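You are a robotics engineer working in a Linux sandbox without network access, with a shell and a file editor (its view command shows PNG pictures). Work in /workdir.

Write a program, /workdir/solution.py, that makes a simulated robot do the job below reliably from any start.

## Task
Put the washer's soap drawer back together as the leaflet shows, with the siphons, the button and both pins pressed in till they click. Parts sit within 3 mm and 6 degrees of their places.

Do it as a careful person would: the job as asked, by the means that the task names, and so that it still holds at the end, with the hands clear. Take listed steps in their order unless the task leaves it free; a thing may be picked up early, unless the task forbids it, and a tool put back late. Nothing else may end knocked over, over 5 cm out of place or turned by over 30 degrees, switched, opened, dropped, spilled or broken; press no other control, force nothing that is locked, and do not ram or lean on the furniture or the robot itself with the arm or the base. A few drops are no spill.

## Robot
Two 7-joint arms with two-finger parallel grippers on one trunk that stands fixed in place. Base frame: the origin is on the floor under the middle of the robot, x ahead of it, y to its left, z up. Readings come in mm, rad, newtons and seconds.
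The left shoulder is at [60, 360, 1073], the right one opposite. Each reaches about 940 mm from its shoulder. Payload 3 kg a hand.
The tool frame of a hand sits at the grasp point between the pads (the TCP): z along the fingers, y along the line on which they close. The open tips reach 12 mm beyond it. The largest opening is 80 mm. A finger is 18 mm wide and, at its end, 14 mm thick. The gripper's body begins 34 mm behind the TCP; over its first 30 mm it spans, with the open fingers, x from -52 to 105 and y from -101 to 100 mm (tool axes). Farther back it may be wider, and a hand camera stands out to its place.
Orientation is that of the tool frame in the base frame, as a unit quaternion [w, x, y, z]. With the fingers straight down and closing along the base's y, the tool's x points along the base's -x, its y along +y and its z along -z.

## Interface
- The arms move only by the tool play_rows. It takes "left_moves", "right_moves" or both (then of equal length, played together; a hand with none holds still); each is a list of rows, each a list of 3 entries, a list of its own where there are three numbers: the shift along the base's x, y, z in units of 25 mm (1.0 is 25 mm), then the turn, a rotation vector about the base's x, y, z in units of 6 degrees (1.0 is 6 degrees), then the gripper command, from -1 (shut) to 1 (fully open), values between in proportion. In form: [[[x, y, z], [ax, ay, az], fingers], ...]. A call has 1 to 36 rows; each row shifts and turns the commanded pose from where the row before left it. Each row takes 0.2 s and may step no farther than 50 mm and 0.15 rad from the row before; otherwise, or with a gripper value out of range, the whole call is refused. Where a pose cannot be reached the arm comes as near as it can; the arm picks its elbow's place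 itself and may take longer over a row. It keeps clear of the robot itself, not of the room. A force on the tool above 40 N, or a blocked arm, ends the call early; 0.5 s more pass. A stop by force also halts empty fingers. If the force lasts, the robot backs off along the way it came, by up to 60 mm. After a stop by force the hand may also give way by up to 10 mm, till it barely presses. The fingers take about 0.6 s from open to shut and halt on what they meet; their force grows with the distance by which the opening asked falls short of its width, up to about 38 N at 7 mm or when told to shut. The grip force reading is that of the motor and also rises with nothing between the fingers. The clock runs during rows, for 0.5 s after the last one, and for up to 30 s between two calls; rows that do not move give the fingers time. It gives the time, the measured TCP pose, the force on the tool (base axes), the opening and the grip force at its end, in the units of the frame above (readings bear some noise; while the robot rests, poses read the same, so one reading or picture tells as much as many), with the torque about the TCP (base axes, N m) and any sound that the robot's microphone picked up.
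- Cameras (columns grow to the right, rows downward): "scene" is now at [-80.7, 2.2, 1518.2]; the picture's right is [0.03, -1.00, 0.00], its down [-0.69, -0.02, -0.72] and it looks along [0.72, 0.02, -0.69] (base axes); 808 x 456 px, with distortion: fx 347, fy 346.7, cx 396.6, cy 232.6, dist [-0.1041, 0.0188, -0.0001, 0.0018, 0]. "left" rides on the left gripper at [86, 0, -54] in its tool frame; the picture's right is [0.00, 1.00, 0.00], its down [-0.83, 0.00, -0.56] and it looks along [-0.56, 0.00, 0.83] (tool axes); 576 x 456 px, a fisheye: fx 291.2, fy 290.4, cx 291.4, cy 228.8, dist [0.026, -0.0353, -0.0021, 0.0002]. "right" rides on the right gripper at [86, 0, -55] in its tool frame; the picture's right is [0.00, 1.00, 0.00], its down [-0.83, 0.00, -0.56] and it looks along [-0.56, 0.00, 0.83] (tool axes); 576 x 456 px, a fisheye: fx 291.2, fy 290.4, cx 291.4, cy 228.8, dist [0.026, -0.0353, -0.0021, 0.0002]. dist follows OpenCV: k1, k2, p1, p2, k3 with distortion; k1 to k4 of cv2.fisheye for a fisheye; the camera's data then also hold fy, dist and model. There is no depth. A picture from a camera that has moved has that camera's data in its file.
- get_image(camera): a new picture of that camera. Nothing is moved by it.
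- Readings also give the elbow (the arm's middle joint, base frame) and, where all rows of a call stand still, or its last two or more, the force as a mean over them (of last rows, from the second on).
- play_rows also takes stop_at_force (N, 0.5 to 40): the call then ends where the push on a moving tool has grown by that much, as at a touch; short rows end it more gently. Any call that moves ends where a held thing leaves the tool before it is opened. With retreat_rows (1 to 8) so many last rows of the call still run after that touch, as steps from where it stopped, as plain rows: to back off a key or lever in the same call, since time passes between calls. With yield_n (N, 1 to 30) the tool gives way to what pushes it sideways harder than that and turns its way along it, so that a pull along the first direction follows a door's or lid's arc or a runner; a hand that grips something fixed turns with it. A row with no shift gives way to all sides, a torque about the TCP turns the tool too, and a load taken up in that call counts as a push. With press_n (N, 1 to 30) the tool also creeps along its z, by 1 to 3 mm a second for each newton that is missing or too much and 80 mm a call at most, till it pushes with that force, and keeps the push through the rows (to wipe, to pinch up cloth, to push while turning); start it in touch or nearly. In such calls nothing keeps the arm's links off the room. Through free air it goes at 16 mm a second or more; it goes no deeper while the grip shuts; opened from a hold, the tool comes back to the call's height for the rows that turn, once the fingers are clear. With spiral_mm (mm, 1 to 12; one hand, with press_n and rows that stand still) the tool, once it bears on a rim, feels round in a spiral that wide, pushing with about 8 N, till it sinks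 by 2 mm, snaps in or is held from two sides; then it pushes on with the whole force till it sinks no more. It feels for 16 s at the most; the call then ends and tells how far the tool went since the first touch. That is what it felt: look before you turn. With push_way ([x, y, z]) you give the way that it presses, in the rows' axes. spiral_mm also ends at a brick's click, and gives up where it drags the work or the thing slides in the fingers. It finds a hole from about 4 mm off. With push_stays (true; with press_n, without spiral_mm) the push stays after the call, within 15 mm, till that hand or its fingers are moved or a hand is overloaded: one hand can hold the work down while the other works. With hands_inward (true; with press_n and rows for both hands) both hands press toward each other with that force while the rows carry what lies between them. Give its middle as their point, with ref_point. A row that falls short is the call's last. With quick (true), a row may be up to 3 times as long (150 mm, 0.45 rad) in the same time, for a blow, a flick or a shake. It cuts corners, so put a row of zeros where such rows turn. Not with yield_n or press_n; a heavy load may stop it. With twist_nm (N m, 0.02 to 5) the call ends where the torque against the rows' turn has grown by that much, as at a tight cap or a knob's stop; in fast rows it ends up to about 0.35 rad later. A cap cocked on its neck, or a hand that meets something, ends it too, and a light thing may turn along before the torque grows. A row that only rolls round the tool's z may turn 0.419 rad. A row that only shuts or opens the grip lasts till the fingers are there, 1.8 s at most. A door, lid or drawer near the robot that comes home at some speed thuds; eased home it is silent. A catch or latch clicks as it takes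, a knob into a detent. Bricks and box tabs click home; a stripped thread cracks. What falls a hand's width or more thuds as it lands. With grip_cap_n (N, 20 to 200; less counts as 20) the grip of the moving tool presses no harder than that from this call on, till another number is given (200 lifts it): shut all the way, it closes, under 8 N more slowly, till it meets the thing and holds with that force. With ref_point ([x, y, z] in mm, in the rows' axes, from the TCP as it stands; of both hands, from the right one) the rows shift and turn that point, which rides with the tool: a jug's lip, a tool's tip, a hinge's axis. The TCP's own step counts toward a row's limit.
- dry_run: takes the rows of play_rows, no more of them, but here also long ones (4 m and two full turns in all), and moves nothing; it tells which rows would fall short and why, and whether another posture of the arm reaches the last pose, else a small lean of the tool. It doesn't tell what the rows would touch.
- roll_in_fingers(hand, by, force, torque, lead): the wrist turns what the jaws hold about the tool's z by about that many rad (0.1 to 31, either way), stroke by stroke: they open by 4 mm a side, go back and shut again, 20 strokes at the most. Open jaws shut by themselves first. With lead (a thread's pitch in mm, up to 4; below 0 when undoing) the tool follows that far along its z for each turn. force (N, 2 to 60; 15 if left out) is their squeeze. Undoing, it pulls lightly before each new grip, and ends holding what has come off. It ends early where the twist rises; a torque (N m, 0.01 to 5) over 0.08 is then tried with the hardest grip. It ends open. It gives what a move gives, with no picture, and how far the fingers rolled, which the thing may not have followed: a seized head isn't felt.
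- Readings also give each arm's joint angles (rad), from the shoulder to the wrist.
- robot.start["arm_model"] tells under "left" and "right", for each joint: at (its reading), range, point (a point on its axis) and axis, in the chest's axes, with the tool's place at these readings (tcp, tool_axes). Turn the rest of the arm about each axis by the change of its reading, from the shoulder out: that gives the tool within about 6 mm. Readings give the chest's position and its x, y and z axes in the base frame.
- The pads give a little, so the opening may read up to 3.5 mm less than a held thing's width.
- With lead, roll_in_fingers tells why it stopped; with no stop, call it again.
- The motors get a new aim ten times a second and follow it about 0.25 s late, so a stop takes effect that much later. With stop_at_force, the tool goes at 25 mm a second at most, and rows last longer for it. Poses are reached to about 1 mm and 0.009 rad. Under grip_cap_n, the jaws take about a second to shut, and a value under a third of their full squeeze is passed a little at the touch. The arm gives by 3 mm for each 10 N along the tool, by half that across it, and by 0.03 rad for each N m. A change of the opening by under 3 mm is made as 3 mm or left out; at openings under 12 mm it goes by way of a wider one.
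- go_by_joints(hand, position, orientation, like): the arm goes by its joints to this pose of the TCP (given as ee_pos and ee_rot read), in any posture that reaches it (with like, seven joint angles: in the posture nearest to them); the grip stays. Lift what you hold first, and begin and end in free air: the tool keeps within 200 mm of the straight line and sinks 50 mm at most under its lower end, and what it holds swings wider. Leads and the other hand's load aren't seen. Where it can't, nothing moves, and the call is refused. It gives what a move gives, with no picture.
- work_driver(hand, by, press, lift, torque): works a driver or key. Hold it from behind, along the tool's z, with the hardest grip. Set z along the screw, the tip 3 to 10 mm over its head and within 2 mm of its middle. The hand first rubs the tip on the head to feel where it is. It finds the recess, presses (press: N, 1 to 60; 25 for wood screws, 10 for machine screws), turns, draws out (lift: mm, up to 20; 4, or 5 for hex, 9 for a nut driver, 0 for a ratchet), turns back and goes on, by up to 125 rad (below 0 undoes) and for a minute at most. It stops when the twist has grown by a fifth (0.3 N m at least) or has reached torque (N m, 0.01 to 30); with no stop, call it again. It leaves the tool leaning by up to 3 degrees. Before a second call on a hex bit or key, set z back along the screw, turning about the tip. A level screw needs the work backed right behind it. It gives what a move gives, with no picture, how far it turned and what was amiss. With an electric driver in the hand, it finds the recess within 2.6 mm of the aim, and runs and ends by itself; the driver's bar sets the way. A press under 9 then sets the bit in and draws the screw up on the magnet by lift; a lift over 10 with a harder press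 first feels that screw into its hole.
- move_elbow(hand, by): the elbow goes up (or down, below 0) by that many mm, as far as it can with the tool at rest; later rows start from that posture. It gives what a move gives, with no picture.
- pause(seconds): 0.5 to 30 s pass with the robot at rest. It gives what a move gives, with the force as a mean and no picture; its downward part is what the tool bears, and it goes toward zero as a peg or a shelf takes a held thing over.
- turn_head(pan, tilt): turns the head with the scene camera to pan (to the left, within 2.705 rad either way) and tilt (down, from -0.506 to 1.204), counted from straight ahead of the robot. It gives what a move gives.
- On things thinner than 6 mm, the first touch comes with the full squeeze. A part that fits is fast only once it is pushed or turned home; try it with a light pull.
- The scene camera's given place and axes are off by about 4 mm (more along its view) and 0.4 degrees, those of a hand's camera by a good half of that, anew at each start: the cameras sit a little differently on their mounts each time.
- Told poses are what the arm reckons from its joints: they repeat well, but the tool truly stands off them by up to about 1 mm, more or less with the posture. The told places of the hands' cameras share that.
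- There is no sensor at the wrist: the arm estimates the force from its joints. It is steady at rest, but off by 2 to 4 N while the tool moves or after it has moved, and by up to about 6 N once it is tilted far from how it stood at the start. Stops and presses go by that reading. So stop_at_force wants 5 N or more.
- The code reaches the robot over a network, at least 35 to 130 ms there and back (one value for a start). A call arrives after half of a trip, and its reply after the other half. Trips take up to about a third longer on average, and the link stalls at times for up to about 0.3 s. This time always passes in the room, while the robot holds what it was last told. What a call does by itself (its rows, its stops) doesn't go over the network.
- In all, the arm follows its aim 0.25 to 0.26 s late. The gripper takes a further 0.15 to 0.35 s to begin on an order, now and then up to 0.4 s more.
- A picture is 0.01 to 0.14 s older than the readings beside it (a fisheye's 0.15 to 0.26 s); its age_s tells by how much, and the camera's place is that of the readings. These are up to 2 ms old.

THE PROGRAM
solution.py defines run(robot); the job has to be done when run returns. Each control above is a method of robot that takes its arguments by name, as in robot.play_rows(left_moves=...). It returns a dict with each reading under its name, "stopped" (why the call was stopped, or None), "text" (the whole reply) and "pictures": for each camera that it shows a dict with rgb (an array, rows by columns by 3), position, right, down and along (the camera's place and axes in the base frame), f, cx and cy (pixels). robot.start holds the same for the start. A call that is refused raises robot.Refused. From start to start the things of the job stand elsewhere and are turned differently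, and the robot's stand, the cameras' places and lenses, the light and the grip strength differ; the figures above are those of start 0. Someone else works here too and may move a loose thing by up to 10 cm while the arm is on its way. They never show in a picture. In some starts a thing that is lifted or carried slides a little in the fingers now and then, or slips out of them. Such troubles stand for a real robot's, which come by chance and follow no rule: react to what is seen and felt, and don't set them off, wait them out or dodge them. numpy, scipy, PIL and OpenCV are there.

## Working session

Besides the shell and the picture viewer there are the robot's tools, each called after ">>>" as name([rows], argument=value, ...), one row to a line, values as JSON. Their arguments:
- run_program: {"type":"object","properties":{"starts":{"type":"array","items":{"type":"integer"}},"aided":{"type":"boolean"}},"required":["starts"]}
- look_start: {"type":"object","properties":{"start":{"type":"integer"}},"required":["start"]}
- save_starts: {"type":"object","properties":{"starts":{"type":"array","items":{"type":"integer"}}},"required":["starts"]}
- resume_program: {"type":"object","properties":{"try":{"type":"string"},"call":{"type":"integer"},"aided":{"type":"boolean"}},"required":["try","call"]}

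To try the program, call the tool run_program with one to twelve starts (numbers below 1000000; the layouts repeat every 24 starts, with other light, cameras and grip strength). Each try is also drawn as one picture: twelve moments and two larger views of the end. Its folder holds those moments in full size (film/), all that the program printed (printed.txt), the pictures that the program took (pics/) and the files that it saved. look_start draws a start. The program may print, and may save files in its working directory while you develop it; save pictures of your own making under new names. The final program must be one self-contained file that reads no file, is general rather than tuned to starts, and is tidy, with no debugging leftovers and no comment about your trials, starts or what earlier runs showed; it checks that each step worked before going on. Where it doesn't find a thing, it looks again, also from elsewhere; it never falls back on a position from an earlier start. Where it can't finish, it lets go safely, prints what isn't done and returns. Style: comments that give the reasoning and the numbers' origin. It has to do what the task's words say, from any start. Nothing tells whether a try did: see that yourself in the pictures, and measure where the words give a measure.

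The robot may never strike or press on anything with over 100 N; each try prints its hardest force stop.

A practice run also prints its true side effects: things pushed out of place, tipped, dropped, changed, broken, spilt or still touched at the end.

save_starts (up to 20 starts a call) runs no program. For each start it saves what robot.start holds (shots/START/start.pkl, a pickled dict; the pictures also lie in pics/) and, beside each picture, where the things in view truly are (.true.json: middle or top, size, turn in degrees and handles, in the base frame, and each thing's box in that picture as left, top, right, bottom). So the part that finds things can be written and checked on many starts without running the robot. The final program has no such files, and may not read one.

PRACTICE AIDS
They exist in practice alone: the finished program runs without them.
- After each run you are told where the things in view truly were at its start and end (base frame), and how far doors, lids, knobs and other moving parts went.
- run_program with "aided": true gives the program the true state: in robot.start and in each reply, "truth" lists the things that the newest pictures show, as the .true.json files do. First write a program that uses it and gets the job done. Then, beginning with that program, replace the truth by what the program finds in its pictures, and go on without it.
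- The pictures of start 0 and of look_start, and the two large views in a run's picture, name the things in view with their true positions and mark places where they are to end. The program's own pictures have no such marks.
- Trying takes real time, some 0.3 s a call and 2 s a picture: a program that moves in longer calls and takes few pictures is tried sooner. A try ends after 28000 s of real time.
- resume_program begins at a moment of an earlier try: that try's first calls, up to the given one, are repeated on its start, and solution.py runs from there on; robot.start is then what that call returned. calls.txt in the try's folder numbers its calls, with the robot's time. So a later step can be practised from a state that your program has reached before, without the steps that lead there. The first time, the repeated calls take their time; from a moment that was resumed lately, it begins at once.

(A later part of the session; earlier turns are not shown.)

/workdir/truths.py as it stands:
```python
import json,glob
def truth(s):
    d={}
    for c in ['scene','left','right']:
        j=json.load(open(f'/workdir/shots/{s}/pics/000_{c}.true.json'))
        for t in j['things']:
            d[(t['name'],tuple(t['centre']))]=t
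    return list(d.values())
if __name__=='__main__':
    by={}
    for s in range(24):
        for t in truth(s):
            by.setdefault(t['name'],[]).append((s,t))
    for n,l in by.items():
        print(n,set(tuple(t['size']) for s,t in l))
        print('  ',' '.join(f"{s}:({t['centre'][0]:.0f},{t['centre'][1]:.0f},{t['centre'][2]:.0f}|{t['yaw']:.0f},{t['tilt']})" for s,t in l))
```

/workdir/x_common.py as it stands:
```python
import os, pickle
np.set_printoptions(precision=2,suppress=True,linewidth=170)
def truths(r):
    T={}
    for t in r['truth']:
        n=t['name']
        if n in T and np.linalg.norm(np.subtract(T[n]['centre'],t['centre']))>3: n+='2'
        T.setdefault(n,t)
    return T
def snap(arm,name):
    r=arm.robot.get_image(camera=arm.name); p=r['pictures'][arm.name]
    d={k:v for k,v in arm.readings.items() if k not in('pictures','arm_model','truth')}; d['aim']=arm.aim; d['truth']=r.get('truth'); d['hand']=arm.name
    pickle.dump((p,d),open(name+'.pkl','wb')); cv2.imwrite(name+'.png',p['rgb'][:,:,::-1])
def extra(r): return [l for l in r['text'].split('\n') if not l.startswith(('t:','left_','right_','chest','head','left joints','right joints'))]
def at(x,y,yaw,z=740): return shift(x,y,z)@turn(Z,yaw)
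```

```bash
cd /workdir; ls; wc -l src/*; cat mk.sh; cat src/a_math.py src/b_shapes.py
```

```text
base.py
crop.py
dev.py
ex1.py
ex2.py
ex3.py
ex4.py
kin_test.py
mk.sh
pics
rect.py
runs
shots
solution.py
src
start0
sv
t1.py
t10.py
t11.py
t12.py
t13.py
t2.py
t3.py
t4.py
t5.py
t6.py
t7.py
t8.py
t9.py
tmp
truths.py
vw.py
x5.py
x6.py
x_common.py
   63 src/a_math.py
  129 src/b_shapes.py
  312 src/c_view.py
  144 src/d_arm.py
  648 total
#!/bin/bash
cat src/*.py x_common.py "$@" > solution.py
import itertools
from collections import namedtuple

import cv2
import numpy as np
from scipy.spatial.transform import Rotation

# ------------------------------------------------------------------ geometry
# Lengths are mm, angles degrees unless said otherwise. A pose is a 4 x 4 matrix.

X, Y, Z = np.eye(3)


def unit(v):
    return v / np.maximum(np.linalg.norm(v, axis=-1, keepdims=True), 1e-9)


def dot(a, b):
    return (a * b).sum(-1)


def shift(x=0., y=0., z=0.):
    T = np.eye(4)
    T[:3, 3] = x, y, z
    return T


def turn(axis, degrees):
    T = np.eye(4)
    T[:3, :3] = Rotation.from_rotvec(np.radians(degrees) * np.asarray(axis)).as_matrix()
    return T


def nudge(d):
    """The pose made of a shift d[:3] and a rotation vector d[3:] in degrees."""
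    return shift(*d[:3]) @ turn(np.asarray(d[3:6]), 1.)


def offset(T):
    """The inverse of nudge."""
    return np.r_[T[:3, 3], np.degrees(Rotation.from_matrix(T[:3, :3]).as_rotvec())]


def inverse(T):
    return np.linalg.inv(T)


def apply(T, points):
    return np.asarray(points, float) @ T[:3, :3].T + T[:3, 3]


def heading(v):
    return np.degrees(np.arctan2(v[1], v[0]))


def angle(a, b):
    return np.degrees(np.arccos(np.clip(dot(unit(a), unit(b)), -1, 1)))


def apart(A, B):
    return np.linalg.norm(A[:3, 3] - B[:3, 3])


# -------------------------------------------------------------------- shapes
# The sizes were measured in close pictures of the parts. Each shape has its origin in the
# middle of its underside and z up, as it stands in the finished drawer.

def corners(box, radius=0.):
    """The corners of a box (x0, x1, y0, y1, z0, z1), rounded off with this radius."""
    b = np.reshape(box, (3, 2)).astype(float)
    points = np.array(list(itertools.product(*(b + [radius, -radius]))))
    if not radius:
        return points
    ways = unit(np.array([w for w in itertools.product((0., 1.), repeat=3) if any(w)]))
    return np.vstack([p + radius * ways * np.sign(p - b.mean(1)) for p in points])


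def circle(x, y, z, radius, n=24):
    a = np.arange(n) * 2 * np.pi / n
    return np.c_[x + radius * np.cos(a), y + radius * np.sin(a), np.full(n, float(z))]


def turned(*profile):
    """A convex turned piece from (radius, height) pairs."""
    return np.vstack([circle(0, 0, z, r) for r, z in profile])


def outline(z, *points):
    return np.array([(x, y, z) for x, y in points + points[:1]], float)


def window(x0, x1, y0, y1, z):
    return outline(z, (x0, y0), (x0, y1), (x1, y1), (x1, y0))


def hole(x, y, z, radius):
    return circle(x, y, z, radius, 16)[np.arange(0, -17, -1)]


class Shape:
    """boxes: what it hides and what a hand would hit. pieces: convex point sets that give its
    silhouette. rims: further edges, with the bright or coloured face on their left.
    rests: how it can lie on the bench. repeat: the turn after which it looks the same."""

    def __init__(self, kind, colour, boxes, pieces=None, rims=(), rests=(np.eye(4),), repeat=360):
        self.kind, self.colour, self.rims, self.repeat = kind, colour, rims, repeat
        self.boxes = np.array(boxes, float).reshape(-1, 3, 2)
        self.pieces = [corners(b) for b in boxes] if pieces is None else pieces
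        self.points = np.vstack(self.pieces or rims)
        self.middle = (self.points.min(0) + self.points.max(0)) / 2
        self.radius = np.linalg.norm(self.points - self.middle, axis=1).max()
        self.rests = [self.grounded(R @ shift(*-self.middle), 0) for R in rests]

    def grounded(self, T, level):
        """The pose T raised or lowered till the shape touches that level."""
        return shift(z=level - apply(T, self.points)[:, 2].min()) @ T


def plate_shape(colour, shoulder, tab, top):
    return Shape('plate', colour, [(-1.5, 1.5, -37, 37, 0, shoulder), (-1.5, 1.5, -tab, tab, shoulder, top)],
                 rests=[turn(Y, 90)])


def cup_shape(colour):
    rounded = np.array([np.r_[np.sign(c[:2]) * (27, 21) + c[:2], z]
                        for c in circle(1e-6, 1e-6, 0, 4, 16) for z in (0.3, 43.7)])
    return Shape('cup', colour, [(-31, 31, -25, 25, 0, 44)], [rounded], repeat=180)


def peg_shape(colour, shank, head, lean):
    """shank and head are profiles for turned; lean is how it lies on its side."""
    (r, length), (R, top) = max(shank), (max(head)[0], head[-1][1])
    return Shape('peg', colour, [(-r, r, -r, r, 0, length), (-R, R, -R, R, length, top)],
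                 [turned(*shank, (r, length + 2)), turned(*head)], rests=[turn(Y, lean)])


def siphon_shape(colour):
    return peg_shape(colour, [(8.5, 0), (9, .6), (9, 40)], [(9, 40), (11.5, 42.4), (11.5, 52.6), (10.1, 54)], 86.5)


PIN = peg_shape('black', [(1.7, 0), (3, 2.5), (3, 20)], [(8, 20.1), (8, 31.8), (6.8, 33)], 92)
RIM = 56   # height of the body's top
SHAPES = {
    'body': Shape(
        'body', 'white', [(-115, 115, -68, 68, 0, RIM), (115, 122, -20, 20, 0, 50)], None,
        [outline(RIM, (115, -68), (115, 68), (-115, 68), (-115, 10), (95, 10), (95, -65), (-115, -65), (-115, -68)),
         window(-64, 0, 13, 65, RIM), window(4, 68, 13, 65, RIM),
         hole(-98.5, 39, RIM, 4.6), hole(105, 42, RIM, 3.7), hole(105, -42, RIM, 3.7)]),
    'leaflet': Shape('stand', 'white', [(-4, 0, -210, 210, 0, 297), (0, 60, -200, 200, 20, 250)],
                     [corners((-1, 0, -210, 210, 0, 297))], rests=[turn(Y, 27)]),
    'front': Shape(
        'front', 'white', [(3, 11, -76, 76, 0, 70), (-25, 3, -54, 54, 56, 60), (11, 25, -46, 46, 22, 40),
                           (-5, 3, -28, 28, 0, 56)],
        [corners((3, 11, -76, 76, 0, 70), 2.5), corners((-25, 3, -54, 54, 56, 60)), corners((11, 25, -46, 46, 22, 40))],
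        [hole(-15.5, 42, 60, 4), hole(-15.5, -42, 60, 4)]),
    'draining block': Shape('stand', 'wood', [(-75, 75, -45, 45, 0, 22)], repeat=180),
    'pin holder': Shape('stand', 'wood', [(-22, 22, -68, 68, 0, 24)], repeat=180),
    'divider': plate_shape('green', 50, 22, 65),
    'gate': plate_shape('blue', 46, 16, 66),
    'strainer': plate_shape('grey', 50, 13, 64),
    'bleach cup': cup_shape('yellow'),
    'softener cup': cup_shape('pink'),
    'cover': Shape(
        'cover', 'teal', [(-86, 86, 20, 27, 0, 3), (-86, 86, -27, -20, 0, 3), (66, 86, -27, 27, 0, 3),
                          (-86, -66, -27, 27, 0, 3), (-6, 6, -20, 20, 0, 18)], None,
        [hole(78, 0, 3, 3.7), hole(-78, 0, 3, 3.7)], repeat=180),
    'bleach siphon': siphon_shape('yellow'),
    'softener siphon': siphon_shape('pink'),
    'button': peg_shape('red', [(2.3, 0), (4, 2.5), (4, 16)], [(11, 16.1), (11, 27.7), (9.7, 29)], 91),
    'first pin': PIN,
    'second pin': PIN,
}


def hand_boxes(opening):
    """The gripper in its tool frame: fingers, body, the box on its back, camera, wrist."""
    g = opening / 2
    boxes = [(-9, 9, g, g + 14.5, -6, 12), (-10, 10, g + 8, g + 21, -14, -6), (-11, 11, g + 12, g + 27, -34, -14)]
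    boxes += [(x0, x1, -y1, -y0, z0, z1) for x0, x1, y0, y1, z0, z1 in boxes]
    return np.array(boxes + [(-23, 23, -101, 101, -50, -34), (-32, 32, -104, 104, -110, -50),
                             (-52, -23, -21, 21, -92, -48), (72, 106, -13, 13, -78, -45),
                             (23, 72, -6, 6, -100, -68), (-55, 55, -55, 55, -250, -100)], float).reshape(-1, 3, 2)


def pad_shape(opening):
    """The edges of the two black finger pads as the hand's own camera sees them."""
    g = opening / 2
    lines = [np.array([(9, g + .5, 9.5), (9, g + 9.3, 9.5), (9, g + 9.3, -5.5)]),
             np.array([(8, g + 8, -5.5), (-9, g + 8, -5.5), (-9, g + 1, -5.5)])]
    return Shape('pads', 'dark', [], [], [l[::-1] for l in lines] + [l * [1, -1, 1] for l in lines])
```

```bash
cd /workdir; cat src/c_view.py
```

```text
# ------------------------------------------------------------------ pictures

BENCH = 740.                            # height of the bench top
BENCH_CHROMA = np.array([.14, -.18])    # its log R/G and log B/G where white things have about 0


def ramp(v, zero, one):
    return np.clip((v - zero) / (one - zero), 0, 1)


class View:
    """A fisheye picture taken from the pose tool @ mount. white is the camera's colour of a
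    neutral thing (log R/G, log B/G) and its usual log brightness of the bench."""

    def __init__(self, picture, tool, mount, opening, white):
        self.picture, self.tool, self.opening, self.white = picture, tool, opening, white
        self.pose = tool @ mount
        rgb = np.asarray(picture['rgb'], np.float32)
        self.rgb = cv2.GaussianBlur(rgb, (0, 0), .6)
        self.linear = cv2.GaussianBlur((rgb / 255) ** 2.2, (0, 0), .6)   # edges are unbiased in linear light
        self.size = np.array(rgb.shape[1::-1])
        self.maps = {}

    @property
    def eye(self):
        return self.pose[:3, 3]

    def project(self, points, pose=None):
        pose = self.pose if pose is None else pose
        c = (points - pose[:3, 3]) @ pose[:3, :3]
        p = self.picture
        r = np.hypot(c[..., 0], c[..., 1])
        t = np.minimum(np.arctan2(r, c[..., 2]), 1.45)
        s = t * np.polyval([*p['dist'][3::-1], 1], t * t) / np.maximum(r, 1e-9)
        return np.stack([p['cx'] + p['f'] * s * c[..., 0], p['cy'] + p['fy'] * s * c[..., 1]], -1)

    def inside(self, pixels, border=6):
        """True for pixels in the frame and in the lens's lit circle, whose radius is 1.02 f."""
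        p = self.picture
        lit = np.hypot(pixels[..., 0] - p['cx'], pixels[..., 1] - p['cy']) < 1.02 * p['f'] - border
        return lit & ((pixels > border) & (pixels < self.size - border)).all(-1)

    def sees(self, points, others=(), grow=1.):
        """True for points in the picture that neither the hand nor the others (boxes, pose) hide."""
        ok = self.inside(self.project(points))
        for boxes, pose in [(hand_boxes(self.opening)[:8], self.tool), *others]:
            ok[ok] = ~hidden(self.eye, points[ok], pose, boxes, grow)
        return ok

    def sample(self, image, pixels):
        u = pixels.astype(np.float32)
        return cv2.remap(image, u[..., 0], u[..., 1], cv2.INTER_LINEAR, borderMode=cv2.BORDER_REPLICATE)

    def tones(self):
        """Log brightness over the bench's, and the chroma log R/G and log B/G."""
        if 'tones' not in self.maps:
            log = np.log(self.rgb + 4)
            a, b = log[..., 0] - log[..., 1] - self.white[0], log[..., 2] - log[..., 1] - self.white[1]
            light = log.mean(-1)
            bench = np.hypot(a - BENCH_CHROMA[0], b - BENCH_CHROMA[1]) < .06
            level = np.median(light[bench]) if bench.mean() > .05 else self.white[2]
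            self.maps['tones'] = light - level, a, b
        return self.maps['tones']

    def colour(self, name):
        """How much each pixel looks like this colour, 0 to 1. The limits lie between the tones
        measured on the parts, in sun and shade, and those of the bench, whose a - b is 0.32."""
        if name not in self.maps:
            light, a, b = self.tones()
            neutral = ramp(a - b, .24, .14) * ramp(np.hypot(a, b), .25, .17)
            self.maps[name] = {
                'bright': lambda: ramp(light, -1.5, 1.2),
                'dark': lambda: ramp(light, .3, -2.),
                'white': lambda: neutral * ramp(light, -.6, -.15),
                'grey': lambda: ramp(a - b, .28, .16) * ramp(np.hypot(a, b), .3, .2) * ramp(light, .45, .2),
                'black': lambda: ramp(a - b, .33, .18) * ramp(np.hypot(a, b), .3, .2) * ramp(light, .05, -.35),
                'wood': lambda: ramp(a - b + .3 * light, .36, .46) * ramp(-b - 2.3 * a, .2, .1) * ramp(b, -.15, -.2),
                'yellow': lambda: ramp(-b - 2.3 * a, .08, .3) * ramp(b, -.25, -.4) * ramp(a, -.06, 0),
                'pink': lambda: ramp(a + b, .06, .22) * ramp(b - .1 * a, -.05, 0) * ramp(a, .03, .12),
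                'red': lambda: ramp(a, .28, .5) * ramp(b - .1 * a, -.01, -.06) * ramp(b, -.35, -.25),
                'teal': lambda: ramp(a, -.06, -.22) * ramp(np.abs(b) + .2 * a, .08, .03),
                'blue': lambda: ramp(b - a, .05, .25) * ramp(b + .3 * a, 0, .06) * ramp(a, .05, -.02),
                'green': lambda: ramp(a, .02, -.12) * ramp(b, -.14, -.26),
            }[name]().astype(np.float32)
        return self.maps[name]


def hidden(eye, points, T, boxes, grow=0.):
    """True for points that the boxes at the pose T hide from the eye."""
    start = (eye - T[:3, 3]) @ T[:3, :3]
    way = (points - eye) @ T[:3, :3]
    way[np.abs(way) < 1e-9] = 1e-9
    lo, hi = ((boxes[:, :, k] + g - start) / way[:, None] for k, g in ((0, -grow), (1, grow)))
    near, far = np.minimum(lo, hi).max(-1), np.maximum(lo, hi).min(-1)
    return ((near < far) & (near < 1) & (far > 0)).any(1)


def cross(a, b):
    return a[..., [1, 2, 0]] * b[..., [2, 0, 1]] - a[..., [2, 0, 1]] * b[..., [1, 2, 0]]


def along_line(line, step):
    """Points at even steps along a polyline, each with its direction. The 0.6 mm on either
    side of a sharp corner are left out, since blur rounds the corner."""
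    sides = line[1:] - line[:-1]
    lengths = np.linalg.norm(sides, axis=1)
    ways, ends = unit(sides), np.cumsum(lengths)
    s = np.arange(step / 2, ends[-1], step)
    i = np.searchsorted(ends, s)
    left, gone = ends[i] - s, s - ends[i] + lengths[i]
    sharp = dot(ways, np.roll(ways, 1, 0)) < .5
    keep = ~(sharp[i] & (gone < .6) | np.roll(sharp, -1)[i] & (left < .6))
    return (line[i] + gone[:, None] * ways[i])[keep], ways[i][keep]


def silhouette(shape, eye, step):
    """Points on the shape's outline as seen from the eye, all in the shape's frame, and for
    each the direction that leads out of the outline."""
    loops, walls, points, outward = [], [], [], []
    for piece in shape.pieces:
        rays = unit(piece - eye)
        ahead = unit(rays.mean(0))
        u = unit(cross(ahead, np.eye(3)[np.argmin(np.abs(ahead))]))
        flat = rays @ np.array([u, cross(ahead, u)]).T / np.maximum(rays @ ahead, .02)[:, None]
        order = cv2.convexHull(flat.astype(np.float32), returnPoints=False)[:, 0]
        order = np.append(order, order[0])
        loops.append(piece[order])
        walls.append(unit(cross(rays[order[1:]], rays[order[:-1]])))
    for i, loop in enumerate(loops):
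        p, way = along_line(loop, step)
        out = unit(cross(way, p - eye))
        free = np.ones(len(p), bool)
        for wall in walls[:i] + walls[i + 1:]:
            free &= ((p + .8 * out - eye) @ wall.T).max(1) > 0
        points.append(p[free])
        outward.append(out[free])
    return np.vstack(points), np.vstack(outward)


def rim_points(shape, rim, eye, step):
    """The like of silhouette for one of the shape's rims."""
    p, way = along_line(rim, min(step, np.linalg.norm(np.ptp(rim, axis=0)) / 5))
    free = ~hidden(eye, p + .3 * unit(eye - p) + .1 * Z, np.eye(4), shape.boxes, -.2)
    return p[free], unit(cross(p - eye, way))[free]


def visible_edges(view, shape, T, others):
    """The edge points of a shape at T that can be seen: the points (own frame), their pixels,
    their outward normals in the picture and the pixels per mm along those."""
    eye = (view.eye - T[:3, 3]) @ T[:3, :3]
    step = np.clip(np.linalg.norm(eye - shape.middle) / 90, 1, 3) * max(1, shape.radius / 80)
    edges = [rim_points(shape, rim, eye, step) for rim in shape.rims]
    if shape.pieces and shape.kind != 'body':   # the body's foot is blurred by its shadow
        edges.append(silhouette(shape, eye, step))
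    points, outward = (np.vstack(e) for e in zip(*edges))
    if shape.kind != 'pads':
        ok = view.sees(apply(T, points), others, 1.2)
        points, outward = points[ok], outward[ok]
    pixels = view.project(apply(T, points))
    way = view.project(apply(T, points + .2 * unit(cross(outward, points - eye)))) - pixels
    normals = unit(way[:, ::-1] * [1, -1])
    scale = dot(view.project(apply(T, points + .2 * outward)) - pixels, normals) / .2
    return points, pixels, normals * np.sign(scale)[:, None], np.abs(scale)


def find_edges(view, colour, pixels, normals, reach):
    """For each pixel the signed distance along its normal to the best step within reach that
    has the colour on its inner side, and how clear that step is (0 for none)."""
    s = np.arange(-np.ceil(reach) - 3, np.ceil(reach) + 3.1, .5)
    across = normals[:, ::-1] * [1, -1]
    lines = [pixels[:, None] + s[:, None] * normals[:, None] + t * across[:, None] for t in (-1, 0, 1)]
    profile = lambda image: sum(view.sample(image, u) for u in lines) / 3
    at = lambda a, k: a[:, 6 + k:len(s) - 6 + k]
    rgb, linear, like = profile(view.rgb), profile(view.linear), profile(view.colour(colour))
    step = np.linalg.norm(at(rgb, 1) - at(rgb, -1), axis=-1)
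    slope = [np.linalg.norm(at(linear, k + 1) - at(linear, k - 1), axis=-1) for k in (-1, 0, 1)]
    contrast = np.maximum(at(like, -3), at(like, -5)) - (at(like, 3) + at(like, 5)) / 2
    if colour in ('white', 'black', 'dark'):   # these also stand out by brightness alone
        shade = profile(view.colour('bright' if colour == 'white' else 'dark'))
        contrast = np.maximum(contrast, 8 * (at(shade, -2) - at(shade, 2)) * ramp(at(like, -3), .1, .4))
    clear = (slope[1] >= slope[0]) * (slope[1] > slope[2]) * ramp(contrast, .1, .5) * ramp(step, 2, 9)
    best = np.argmax(clear * np.minimum(step, 40) ** .5 * np.exp(-(s[6:-6] / reach) ** 2), 1)
    lo, mid, hi, clear = (g[np.arange(len(best)), best] for g in (*slope, clear))
    return s[6:-6][best] + np.clip(.25 * (hi - lo) / np.maximum(2 * mid - lo - hi, 1e-9), -.25, .25), clear


# share: the part of the visible edge found where it should be; count: the edge points visible;
# mount: the correction to the camera's pose.
Fit = namedtuple('Fit', 'pose share count mount')
FIXED = (0,) * 6
ON_BENCH = (30, 30, .7, 0, 0, 30)


def fit(views, shape, T, others=(), free=ON_BENCH, frame=None, reach=6., mount_free=FIXED):
    """Move a shape till its edges lie on those in the views. free is how far each of the six
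    ways of nudge may be off (0 holds it), in the frame given, by default the base's axes at
    the shape's middle. mount_free does the same for the camera. reach is how far off the
    edges may be at first."""
    frame = shift(*apply(T, shape.middle)) if frame is None else frame
    local = inverse(frame) @ T
    prior = np.r_[free, mount_free, .2].astype(float)   # last: blur may grow a shape by 0.2 px
    used = np.flatnonzero(prior)
    x, share, count = np.zeros(13), 0., 0
    place = lambda v: frame @ nudge(v[:6]) @ local
    for mm in [reach * .6 ** k for k in range(8) if reach * .6 ** k > 1.] + [1., .7, .5]:
        terms = []
        here, moved = place(x), {k: x + .05 * np.eye(13)[k] for k in used[:-1]}
        moved = {k: (place(v), nudge(v[6:12])) for k, v in moved.items()}
        for view in views:
            view.pose, rest = view.pose @ nudge(x[6:12]), view.pose
            points, pixels, normals, scale = visible_edges(view, shape, here, others)
            view.pose = rest
            if len(points) < 4:
                continue
            px = np.clip(mm * np.median(scale), 1.5, 25)
            miss, clear = find_edges(view, shape.colour, pixels, normals, 1.3 * px)
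            J = np.ones((len(points), 13))
            for k, (there, mount) in moved.items():
                J[:, k] = dot(view.project(apply(there, points), rest @ mount) - pixels, normals) / .05
            terms.append((J[:, used], miss - x[12], clear, np.full(len(miss), .4 * px)))
        if not terms:
            return Fit(T, 0., 0, np.eye(4))
        J, miss, clear, spread = (np.concatenate(a) for a in zip(*terms))
        move = np.zeros(len(used))
        for _ in range(4):   # Cauchy weights; neighbouring points err alike, hence the 0.3
            w = .3 * clear / (1 + ((miss - J @ move) / spread) ** 2) / spread ** 2
            move = np.linalg.solve(J.T @ (J * w[:, None]) + np.diag(prior[used] ** -2),
                                   J.T @ (w * miss) - x[used] / prior[used] ** 2)
        x[used] += move
        share, count = np.mean((clear > .2) & (np.abs(miss - J @ move) < 2 * spread)), len(miss)
    return Fit(place(x), share, count, nudge(x[6:12]))


def contrast(views, shape, T, others, shifts=np.zeros((1, 3)), margin=0.):
    """How much more of the shape's colour lies just inside its outline than outside (up to 1),
    for each small shift of T. A mostly hidden outline counts for less."""
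    total, seen, most = np.zeros(len(shifts)), 0, 1
    middle = apply(T, shape.middle)
    for view in views:
        eye = (view.eye - T[:3, 3]) @ T[:3, :3]
        points, outward = silhouette(shape, eye, shape.radius / 9)
        blur = np.linalg.norm(eye - shape.middle) / 200   # 1.5 px
        ok = view.sees(apply(T, points + blur * outward), others)
        most = max(most, len(ok))
        if ok.any():
            moves = view.project(middle + shifts) - view.project(middle)
            inner, outer = (view.sample(view.colour(shape.colour),
                                        view.project(apply(T, (points + d * outward)[ok])) + moves[:, None])
                            for d in (-np.clip(margin, blur, 3), max(margin, 1.3 * blur)))
            total += (inner - outer).sum(1)
            seen += ok.sum()
    return total / max(seen, .6 * most)


def colour_peaks(views, shape, others, near, radius):
    """The places within radius of near where the views agree most on the shape's colour."""
    cell = np.clip(shape.radius / 8, 3, 8)
    axis = np.arange(-radius, radius + 1, cell)
    grid = np.stack(np.broadcast_arrays(near[0] + axis[:, None], near[1] + axis,
                                        BENCH + apply(shape.rests[0], shape.middle)[2]), -1)
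    total, seen = np.zeros(grid.shape[:2]), np.zeros(grid.shape[:2])
    for view in views:
        free = np.ones(view.size[::-1], np.float32)
        for boxes, pose in [(hand_boxes(view.opening)[:8], view.tool), *others]:
            for box in boxes:
                c = apply(pose, corners(box + [-2, 2]))
                pixels = view.project((c[:, None] + c).reshape(-1, 3) / 2)   # the fisheye bends the edges
                if view.inside(pixels, -60).any():
                    cv2.fillConvexPoly(free, cv2.convexHull(pixels.astype(np.int32)), 0)
        pixels = view.project(grid)
        weight = view.inside(pixels) * view.sample(free, pixels)
        total += weight * view.sample(view.colour(shape.colour), pixels)
        seen += weight
    spread = min(shape.radius / 3, 35) / cell
    level = cv2.GaussianBlur(total / (seen + .3), (0, 0), spread)
    peaks = (level >= cv2.dilate(level, np.ones((int(3 * spread) | 1,) * 2))) & (level > max(.03, .25 * level.max()))
    return grid[peaks][np.argsort(-level[peaks])[:6]]


def best_views(views, point, others, count=3):
    """The nearest few of the views that show this point or its surroundings."""
    around = point + circle(0, 0, 0, 25, 6)
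    worth = [v.sees(around, others).mean() / np.linalg.norm(v.eye - point) ** 2 for v in views]
    return [views[i] for i in np.argsort(worth)[::-1][:count] if worth[i] > 0]


def search(views, shape, others, near, radius):
    """Look for a shape lying on the bench. Returns the best score (0 to 1) and its pose."""
    margin = np.clip(shape.radius / 12, 2, 12)
    steps = np.arange(-8, 9) * margin * .8
    shifts = np.array(list(itertools.product(steps, steps, [0])))
    guesses = []
    for place in colour_peaks(views, shape, others, near, radius):
        close = [o for o in others if np.linalg.norm(o[1][:3, 3] - place) < shape.radius + 330]
        best = best_views(views, place, close)
        for rest, yaw in itertools.product(shape.rests, np.arange(0, shape.repeat, 15 if shape.radius < 60 else 7.5)):
            T = shift(*place[:2], BENCH) @ turn(Z, yaw) @ rest
            scores = contrast(best, shape, T, close, shifts, margin)
            guesses.append((scores.max(), shift(*shifts[scores.argmax()]) @ T, close))
    found, tried = [(0., None)], []
    for score, T, close in sorted(guesses, key=lambda g: -g[0]):
        if len(tried) == 4 or score < .5 * found[0][0]:
            break
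        if all(apart(T, t) > 3 * margin or np.linalg.norm(offset(inverse(t) @ T)[3:]) > 25 for t in tried):
            tried.append(T)
            best = best_views(views, apply(T, shape.middle), close)
            result = fit(best, shape, T, close, reach=1.5 * margin)
            found.append((np.sqrt(result.share * max(0, contrast(best, shape, result.pose, close)[0])), result.pose))
            found.sort(key=lambda f: -f[0])
    return found[0]
```

```bash
cd /workdir; cat src/d_arm.py; cat x_common.py; cat dev.py; cat t13.py; cat x6.py
```

```text
# ---------------------------------------------------------------------- arms

DOWN = np.diag([-1., 1, -1, 1])     # fingers down, the camera on the robot's side


class Trouble(Exception):
    """A step did not work out; the message says what was seen or felt."""


def facing(x, y, z, way, back=0.):
    """A tool pose whose camera looks along the heading way, the fingers tilted back toward it."""
    return shift(x, y, z) @ turn(Z, way) @ turn(Y, back) @ DOWN


def posture(side, poses):
    """Shoulder-to-wrist distance and joints 5 to 7 (rad) with the elbow up. side is 1 for the
    left arm, -1 for the right. The link lengths are those of the robot's arm model."""
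    poses = np.reshape(poses, (-1, 4, 4))
    upper, lower, bend = np.hypot(316, 82.5), np.hypot(384, 82.5), np.arctan2(82.5, 384)
    z = poses[:, :3, 2]
    flange = poses[:, :3, 3] - 207 * z - [60, 360 * side, 1073]
    square = lambda v, to: unit(v - dot(v, to)[:, None] * to)
    link = square(flange, z)
    for _ in range(6):   # the 88 mm wrist link and the forearm depend on each other
        wrist = flange - 88 * link
        reach = np.linalg.norm(wrist, axis=1)
        out, d = unit(wrist), np.clip(reach, 150, upper + lower - .01)
        up = square(Z, out)
        dip = bend + np.arccos((lower ** 2 + d ** 2 - upper ** 2) / (2 * lower * d))
        forearm = out * np.cos(dip)[:, None] - up * np.sin(dip)[:, None]
        link = unit(link + 2 * square(forearm, z))
    about = lambda a, b, axis: np.arctan2(dot(np.cross(a, b), axis), dot(a, b))
    elbow_axis, wrist_axis = np.cross(up, out), np.cross(link, z)
    q7 = -side * about(wrist_axis, poses[:, :3, 1], z)
    return (reach, -side * about(elbow_axis, wrist_axis, forearm),
            np.arctan2(dot(forearm, link), dot(forearm, z)), (q7 + 1.25 * np.pi) % (2 * np.pi) - 1.25 * np.pi)


def within_reach(side, poses, spare=0.):
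    """The arm stretches to 719 mm. The joint ranges are the arm model's less about 0.3 rad,
    since the arm picks its elbow's place itself."""
    reach, q5, q6, q7 = posture(side, poses)
    return ((reach < 715 - spare) & (reach > 260) & (np.abs(q5) < 2.3) & (q6 > -.1) & (q6 < 2.7)
            & (q7 > -3.35) & (q7 < 1.8))


def line(A, B, turns=0, step=45., twist=8.):
    """Poses from A to B: the fingers swing the short way while the tool rolls about them."""
    swing = unit(np.cross(A[:3, 2], B[:3, 2])) * angle(A[:3, 2], B[:3, 2])
    roll = heading((inverse(turn(swing, 1.) @ A) @ B)[:3, 0]) + 360 * turns
    n = int(np.ceil(max(1, apart(A, B) / step, np.hypot(np.linalg.norm(swing), roll) / twist)))
    s = np.linspace(0, 1, n + 1)[:, None]
    poses = np.tile(np.eye(4), (n + 1, 1, 1))
    poses[:, :3, :3] = (Rotation.from_rotvec(s * np.radians(swing)) * Rotation.from_matrix(A[:3, :3])
                        * Rotation.from_rotvec(s * np.radians(roll) * Z)).as_matrix()
    poses[:, :3, 3] = A[:3, 3] + s * (B - A)[:3, 3]
    return poses


class Arm:
    def __init__(self, robot, readings, name):
        self.robot, self.readings, self.name = robot, readings, name
        self.side = 1 if name == 'left' else -1
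        self.asked = 80.
        self.aim = self.pose
        self.white = np.array([0, 0, 4.7])
        self.mount = None

    def calibrate(self, picture):
        """The camera sits a few mm off its told place. The finger pads in its picture show by
        how much, and right where it matters."""
        told = shift(*picture['position'])
        told[:3, :3] = Rotation.from_matrix(np.array([picture[k] for k in ('right', 'down', 'along')]).T).as_matrix()
        self.mount = inverse(self.pose) @ told
        result = fit([self.view(picture)], pad_shape(self.reading('opening')), self.pose, free=FIXED,
                     reach=7, mount_free=(3, 3, 4, .05, .05, .3))
        self.mount = self.mount @ result.mount
        return result.share

    def reading(self, what):
        return self.readings[self.name + '_' + what]

    @property
    def pose(self):
        T = shift(*self.reading('ee_pos'))
        T[:3, :3] = Rotation.from_quat(np.roll(self.reading('ee_rot'), -1)).as_matrix()
        return T

    def play(self, poses, **options):
        """Run through these poses, a row each. Returns the last reply."""
        poses = np.array([self.aim, *poses])
        turns = Rotation.from_matrix(poses[1:, :3, :3] @ poses[:-1, :3, :3].transpose(0, 2, 1)).as_rotvec()
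        rows = [[(s / 25).tolist(), (np.degrees(t) / 6).tolist(), self.asked / 40 - 1]
                for s, t in zip(np.diff(poses[:, :3, 3], axis=0), turns)]
        for i in range(0, len(rows), 36):
            reply = self.robot.play_rows(**{self.name + '_moves': rows[i:i + 36]}, **options)
            self.readings.update(reply)
            if reply['stopped']:
                break
        self.aim = self.pose if reply['stopped'] else poses[-1]
        return reply

    def way(self, A, B, **pace):
        """The line from A to B that keeps the last joint farthest inside its range."""
        best = None
        for turns in (0, -1, 1):
            poses = line(A, B, turns, **pace)
            q7 = np.unwrap(posture(self.side, poses)[3])
            excess = max(0, q7[1:].max() - 2.05, -3.62 - q7[1:].min())
            if best is None or excess < best[0] - .05:
                best = excess, poses[1:]
            if not excess:
                break
        return best[1]

    def move(self, *goals, step=45., twist=8., rest=0, **options):
        poses, here = [], self.aim
        for goal in goals:
            poses += list(self.way(here, goal, step=step, twist=twist))
            here = goal
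        return self.play(poses + [here] * rest, **options)

    def fingers(self, opening, rows=3, **options):
        self.asked = float(np.clip(opening, 0, 80))
        self.play([self.aim] * rows, **options)
        return self.reading('opening')

    def view(self, picture):
        return View(picture, self.pose, self.mount, self.reading('opening'), self.white)

    def look(self):
        return self.view(self.robot.get_image(camera=self.name)['pictures'][self.name])

    def balance(self, views):
        """Take the camera's colour cast from the bench, which fills most of these views' middle."""
        grid = np.array(list(itertools.product(range(560, 860, 10), range(-350, 351, 10), [BENCH])))
        log = np.log(np.vstack([v.sample(v.rgb, v.project(grid)[None])[0][v.sees(grid)] for v in views]) + 4)
        tones = np.c_[log[:, [0, 2]] - log[:, 1:2], log.mean(1)]
        usual = np.linalg.norm(tones[:, :2] - np.median(tones[:, :2], 0), axis=1) < .1
        self.white[:] = np.median(tones[usual], 0) - np.r_[BENCH_CHROMA, 0]
        for view in views:
            view.maps.clear()


import os, pickle
np.set_printoptions(precision=2,suppress=True,linewidth=170)
def truths(r):
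    T={}
    for t in r['truth']:
        n=t['name']
        if n in T and np.linalg.norm(np.subtract(T[n]['centre'],t['centre']))>3: n+='2'
        T.setdefault(n,t)
    return T
def snap(arm,name):
    r=arm.robot.get_image(camera=arm.name); p=r['pictures'][arm.name]
    d={k:v for k,v in arm.readings.items() if k not in('pictures','arm_model','truth')}; d['aim']=arm.aim; d['truth']=r.get('truth'); d['hand']=arm.name
    pickle.dump((p,d),open(name+'.pkl','wb')); cv2.imwrite(name+'.png',p['rgb'][:,:,::-1])
def extra(r): return [l for l in r['text'].split('\n') if not l.startswith(('t:','left_','right_','chest','head','left joints','right joints'))]
def at(x,y,yaw,z=740): return shift(x,y,z)@turn(Z,yaw)
import pickle,glob,json,os,sys,time
for f in sorted(glob.glob('/workdir/src/*.py')): exec(compile(open(f).read(),f,'exec'))
np.set_printoptions(precision=2,suppress=True,linewidth=170)
def qpose(p,q):
    T=shift(*p); T[:3,:3]=Rotation.from_quat([*q[1:],q[0]]).as_matrix(); return T
class FakeRobot: pass
def arms_of(s):
    st=pickle.load(open(f'/workdir/shots/{s%24}/start.pkl','rb')); r=FakeRobot(); r.start=st; A={}
    for h in ('left','right'):
        A[h]=Arm(r,dict(st),h); A[h].share=A[h].calibrate(st['pictures'][h])
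        A[h].survey=[ldview(f'/workdir/sv/{s%24}/{h}{i}.pkl',A[h]) for i in range(4)]; A[h].balance(A[h].survey)
    return A
def ldview(f,arm):
    p,r=pickle.load(open(f,'rb')); arm.readings.update(r); v=arm.view(p); v.r=r; return v
def draw(view,items,sc=3,others=(),pad=25,label='',crop=True,mount=None):
    im=cv2.resize(np.ascontiguousarray(view.picture['rgb'][:,:,::-1]),None,fx=sc,fy=sc,interpolation=cv2.INTER_CUBIC); allp=[]
    for shape,T in items:
        pts,px,n,s=visible_edges(view,shape,T,others)
        if len(px)<1: continue
        m,c=find_edges(view,shape.colour,px,n,2.); allp.append(px)
        for u,mm,cc in zip(px,m,c):
            cv2.circle(im,tuple(np.round((u+.5)*sc-.5).astype(int)),1,(0,255,0) if cc>.2 and abs(mm)<1.2 else (0,0,255),-1)
    if allp and crop:
        a=np.vstack(allp); lo=np.maximum((a.min(0)-pad)*sc,0).astype(int); hi=((a.max(0)+pad)*sc).astype(int); im=im[lo[1]:hi[1],lo[0]:hi[0]]
    im=im[::-1,::-1].copy(); cv2.putText(im,label,(4,14),0,.5,(0,255,255),1); return im
def tile(ims,cols,out,maxw=1900):
    H=max(i.shape[0] for i in ims); W=max(i.shape[1] for i in ims)
    ims=[cv2.copyMakeBorder(i,0,H-i.shape[0],0,W-i.shape[1],0) for i in ims]
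    while len(ims)%cols: ims.append(ims[0]*0)
    o=np.vstack([np.hstack(ims[i:i+cols]) for i in range(0,len(ims),cols)])
    if o.shape[1]>maxw: o=cv2.resize(o,None,fx=maxw/o.shape[1],fy=maxw/o.shape[1],interpolation=cv2.INTER_AREA)
    cv2.imwrite(out,o)
def at(x,y,yaw,z=740): return shift(x,y,z)@turn(Z,yaw)
def pfit(views,make,p0,T,others=(),free=ON_BENCH,reach=3,frame=None):
    """fit shape parameters by coordinate search on the robust edge miss"""
    p=np.array(p0,float)
    def cost(p,T):
        sh=make(*p); c=0;n=0
        for v in views:
            pts,px,nm,s=visible_edges(v,sh,T,others)
            if len(px)<3: continue
            m,cl=find_edges(v,sh.colour,px,nm,2.5); m=m-.15
            c+=np.sum(np.where(cl>.1,np.log1p((m/.4)**2),3.)); n+=len(m)
        return c/max(n,1)
    for step in (1.,.5,.5,.25,.25,.1):
        T=fit(views,make(*p),T,others,free=free,reach=reach,frame=frame).pose; reach=1.5
        best=cost(p,T)
        for k in range(len(p)):
            for sg in (1,-1):
                while True:
                    q=p.copy(); q[k]+=sg*step; c=cost(q,T)
                    if c<best-1e-3: best,p=c,q
                    else: break
    f=fit(views,make(*p),T,others,free=free,reach=1.5,frame=frame)
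    return p,f,best
def rect(view,T,ur,vr,sc=8,grid=5,gain=1,label=''):
    """ortho view of the plane z=0 of T"""
    u=np.arange(ur[0]*sc,ur[1]*sc)/sc; v=np.arange(vr[1]*sc,vr[0]*sc,-1)/sc
    P=np.zeros((len(v),len(u),3)); P[...,0]=u[None]; P[...,1]=v[:,None]
    m=view.project(apply(T,P)).astype(np.float32)
    im=cv2.remap(view.picture['rgb'][:,:,::-1].copy(),m[...,0],m[...,1],cv2.INTER_CUBIC)
    if gain=='auto': lo,hi=np.percentile(im,[.5,99.5]); im=(im-lo)*255./(hi-lo); gain=1
    im=np.clip(im*float(gain),0,255).astype(np.uint8); ov=im.copy()
    if grid:
        for a in range(int(np.ceil(ur[0]/grid))*grid,int(ur[1]),grid):
            x=int(round((a-ur[0])*sc)); cv2.line(ov,(x,0),(x,len(v)),(0,200,255) if a%10 else (0,0,255),1)
            if a%10==0:
                for o in (im,ov): cv2.putText(o,str(a),(x+1,10),0,.4,(255,80,0),1)
        for a in range(int(np.ceil(vr[0]/grid))*grid,int(vr[1]),grid):
            y=int(round((vr[1]-a)*sc)); cv2.line(ov,(0,y),(len(u),y),(0,200,255) if a%10 else (0,0,255),1)
            if a%10==0:
                for o in (im,ov): cv2.putText(o,str(a),(1,y-1),0,.4,(255,80,0),1)
    im=cv2.addWeighted(im,.75,ov,.25,0); cv2.putText(im,label,(30,30),0,.6,(0,200,0),2)
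    return im
from truths import truth as truth0
NAMES={'soap drawer body':'body','drawer front':'front','cup cover':'cover','prewash divider':'divider','gel gate':'gate','release button':'button','locking pin':'pin 1'}
def true_things(s):
    L=list(truth0(s))
    for f in sorted(glob.glob(f'/workdir/sv/{s}/*.pkl')): L+=pickle.load(open(f,'rb'))[1]['truth'] or []
    T={}
    for t in L:
        n=NAMES.get(t['name'],t['name'])
        if n=='pin 1' and n in T and np.linalg.norm(np.subtract(T[n]['centre'],t['centre']))>3: n='pin 2'
        T.setdefault(n,t)
    return T
from dev import *
for s in map(int,sys.argv[1:]):
    t0=time.time(); A=arms_of(s); V=A['left'].survey+A['right'].survey; TT=true_things(s); known={}; out=[]
    for n,sh in SHAPES.items():
        if sh.kind=='plate': continue
        t=time.time(); sc,T=search(V,sh,list(known.values()),(750,40),640)
        if T is None: out.append(f'{n} NONE'); continue
        known[n]=(sh.boxes,T); m=apply(T,sh.middle)
        c=[TT[k]['centre'] for k in (('pin 1','pin 2') if 'pin' in n and n!='pin holder' else (n,)) if k in TT]
        e=min([np.linalg.norm((m-k)[:2]) for k in c]) if c else -1
        dy=((heading(T[:3,0])-TT[n]['yaw']-90*(n=='leaflet'))+sh.repeat/2)%sh.repeat-sh.repeat/2 if n in TT and sh.kind!='peg' else 0
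        out.append(f"{n[:3]}{n[-3:] if ' ' in n else ''} {sc:.2f}"+(f" E{e:.0f}/{dy:.0f}" if e>3 or abs(dy)>3 else ''))
    print(s,f'{time.time()-t0:.0f}s',' | '.join(out),flush=True); pickle.dump(known,open(f'tmp/known{s}.pkl','wb'))
def run(robot):
    R=dict(robot.start); arms=[Arm(robot,R,'left'),Arm(robot,R,'right')]
    park=lambda a: facing(400,520*a.side,1060,0)
    for a in arms: a.move(shift(z=max(0,1060-a.aim[2,3]))@a.aim,park(a))
    for a in arms:
        for i,(x,y,az) in enumerate(((590,420,0),(590,130,0),(720,130,180),(720,400,180))):
            T=facing(x,y*a.side,1060,az,20); r=a.move(T,rest=1)
            if apart(a.pose,T)>3 or r['stopped']: print(a.name,i,a.pose[:3,3],extra(r))
            snap(a,f'{a.name}{i}')
        a.move(park(a))
```

```bash
cd /workdir; cat truths.py; ls runs; ls start0/pics
```

```text
import json,glob
def truth(s):
    d={}
    for c in ['scene','left','right']:
        j=json.load(open(f'/workdir/shots/{s}/pics/000_{c}.true.json'))
        for t in j['things']:
            d[(t['name'],tuple(t['centre']))]=t
    return list(d.values())
if __name__=='__main__':
    by={}
    for s in range(24):
        for t in truth(s):
            by.setdefault(t['name'],[]).append((s,t))
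    for n,l in by.items():
        print(n,set(tuple(t['size']) for s,t in l))
        print('  ',' '.join(f"{s}:({t['centre'][0]:.0f},{t['centre'][1]:.0f},{t['centre'][2]:.0f}|{t['yaw']:.0f},{t['tilt']})" for s,t in l))
002_start1
004_start15
005_start15
006_start15
007_start15
008_start15
009_start15
010_start0
010_start1
010_start10
010_start11
010_start2
010_start3
010_start4
010_start5
010_start6
010_start7
010_start8
010_start9
011_start12
011_start13
011_start14
011_start15
011_start16
011_start17
011_start18
011_start19
011_start20
011_start21
011_start22
011_start23
000_left.json
000_left.png
000_right.json
000_right.png
000_scene.json
000_scene.png
```

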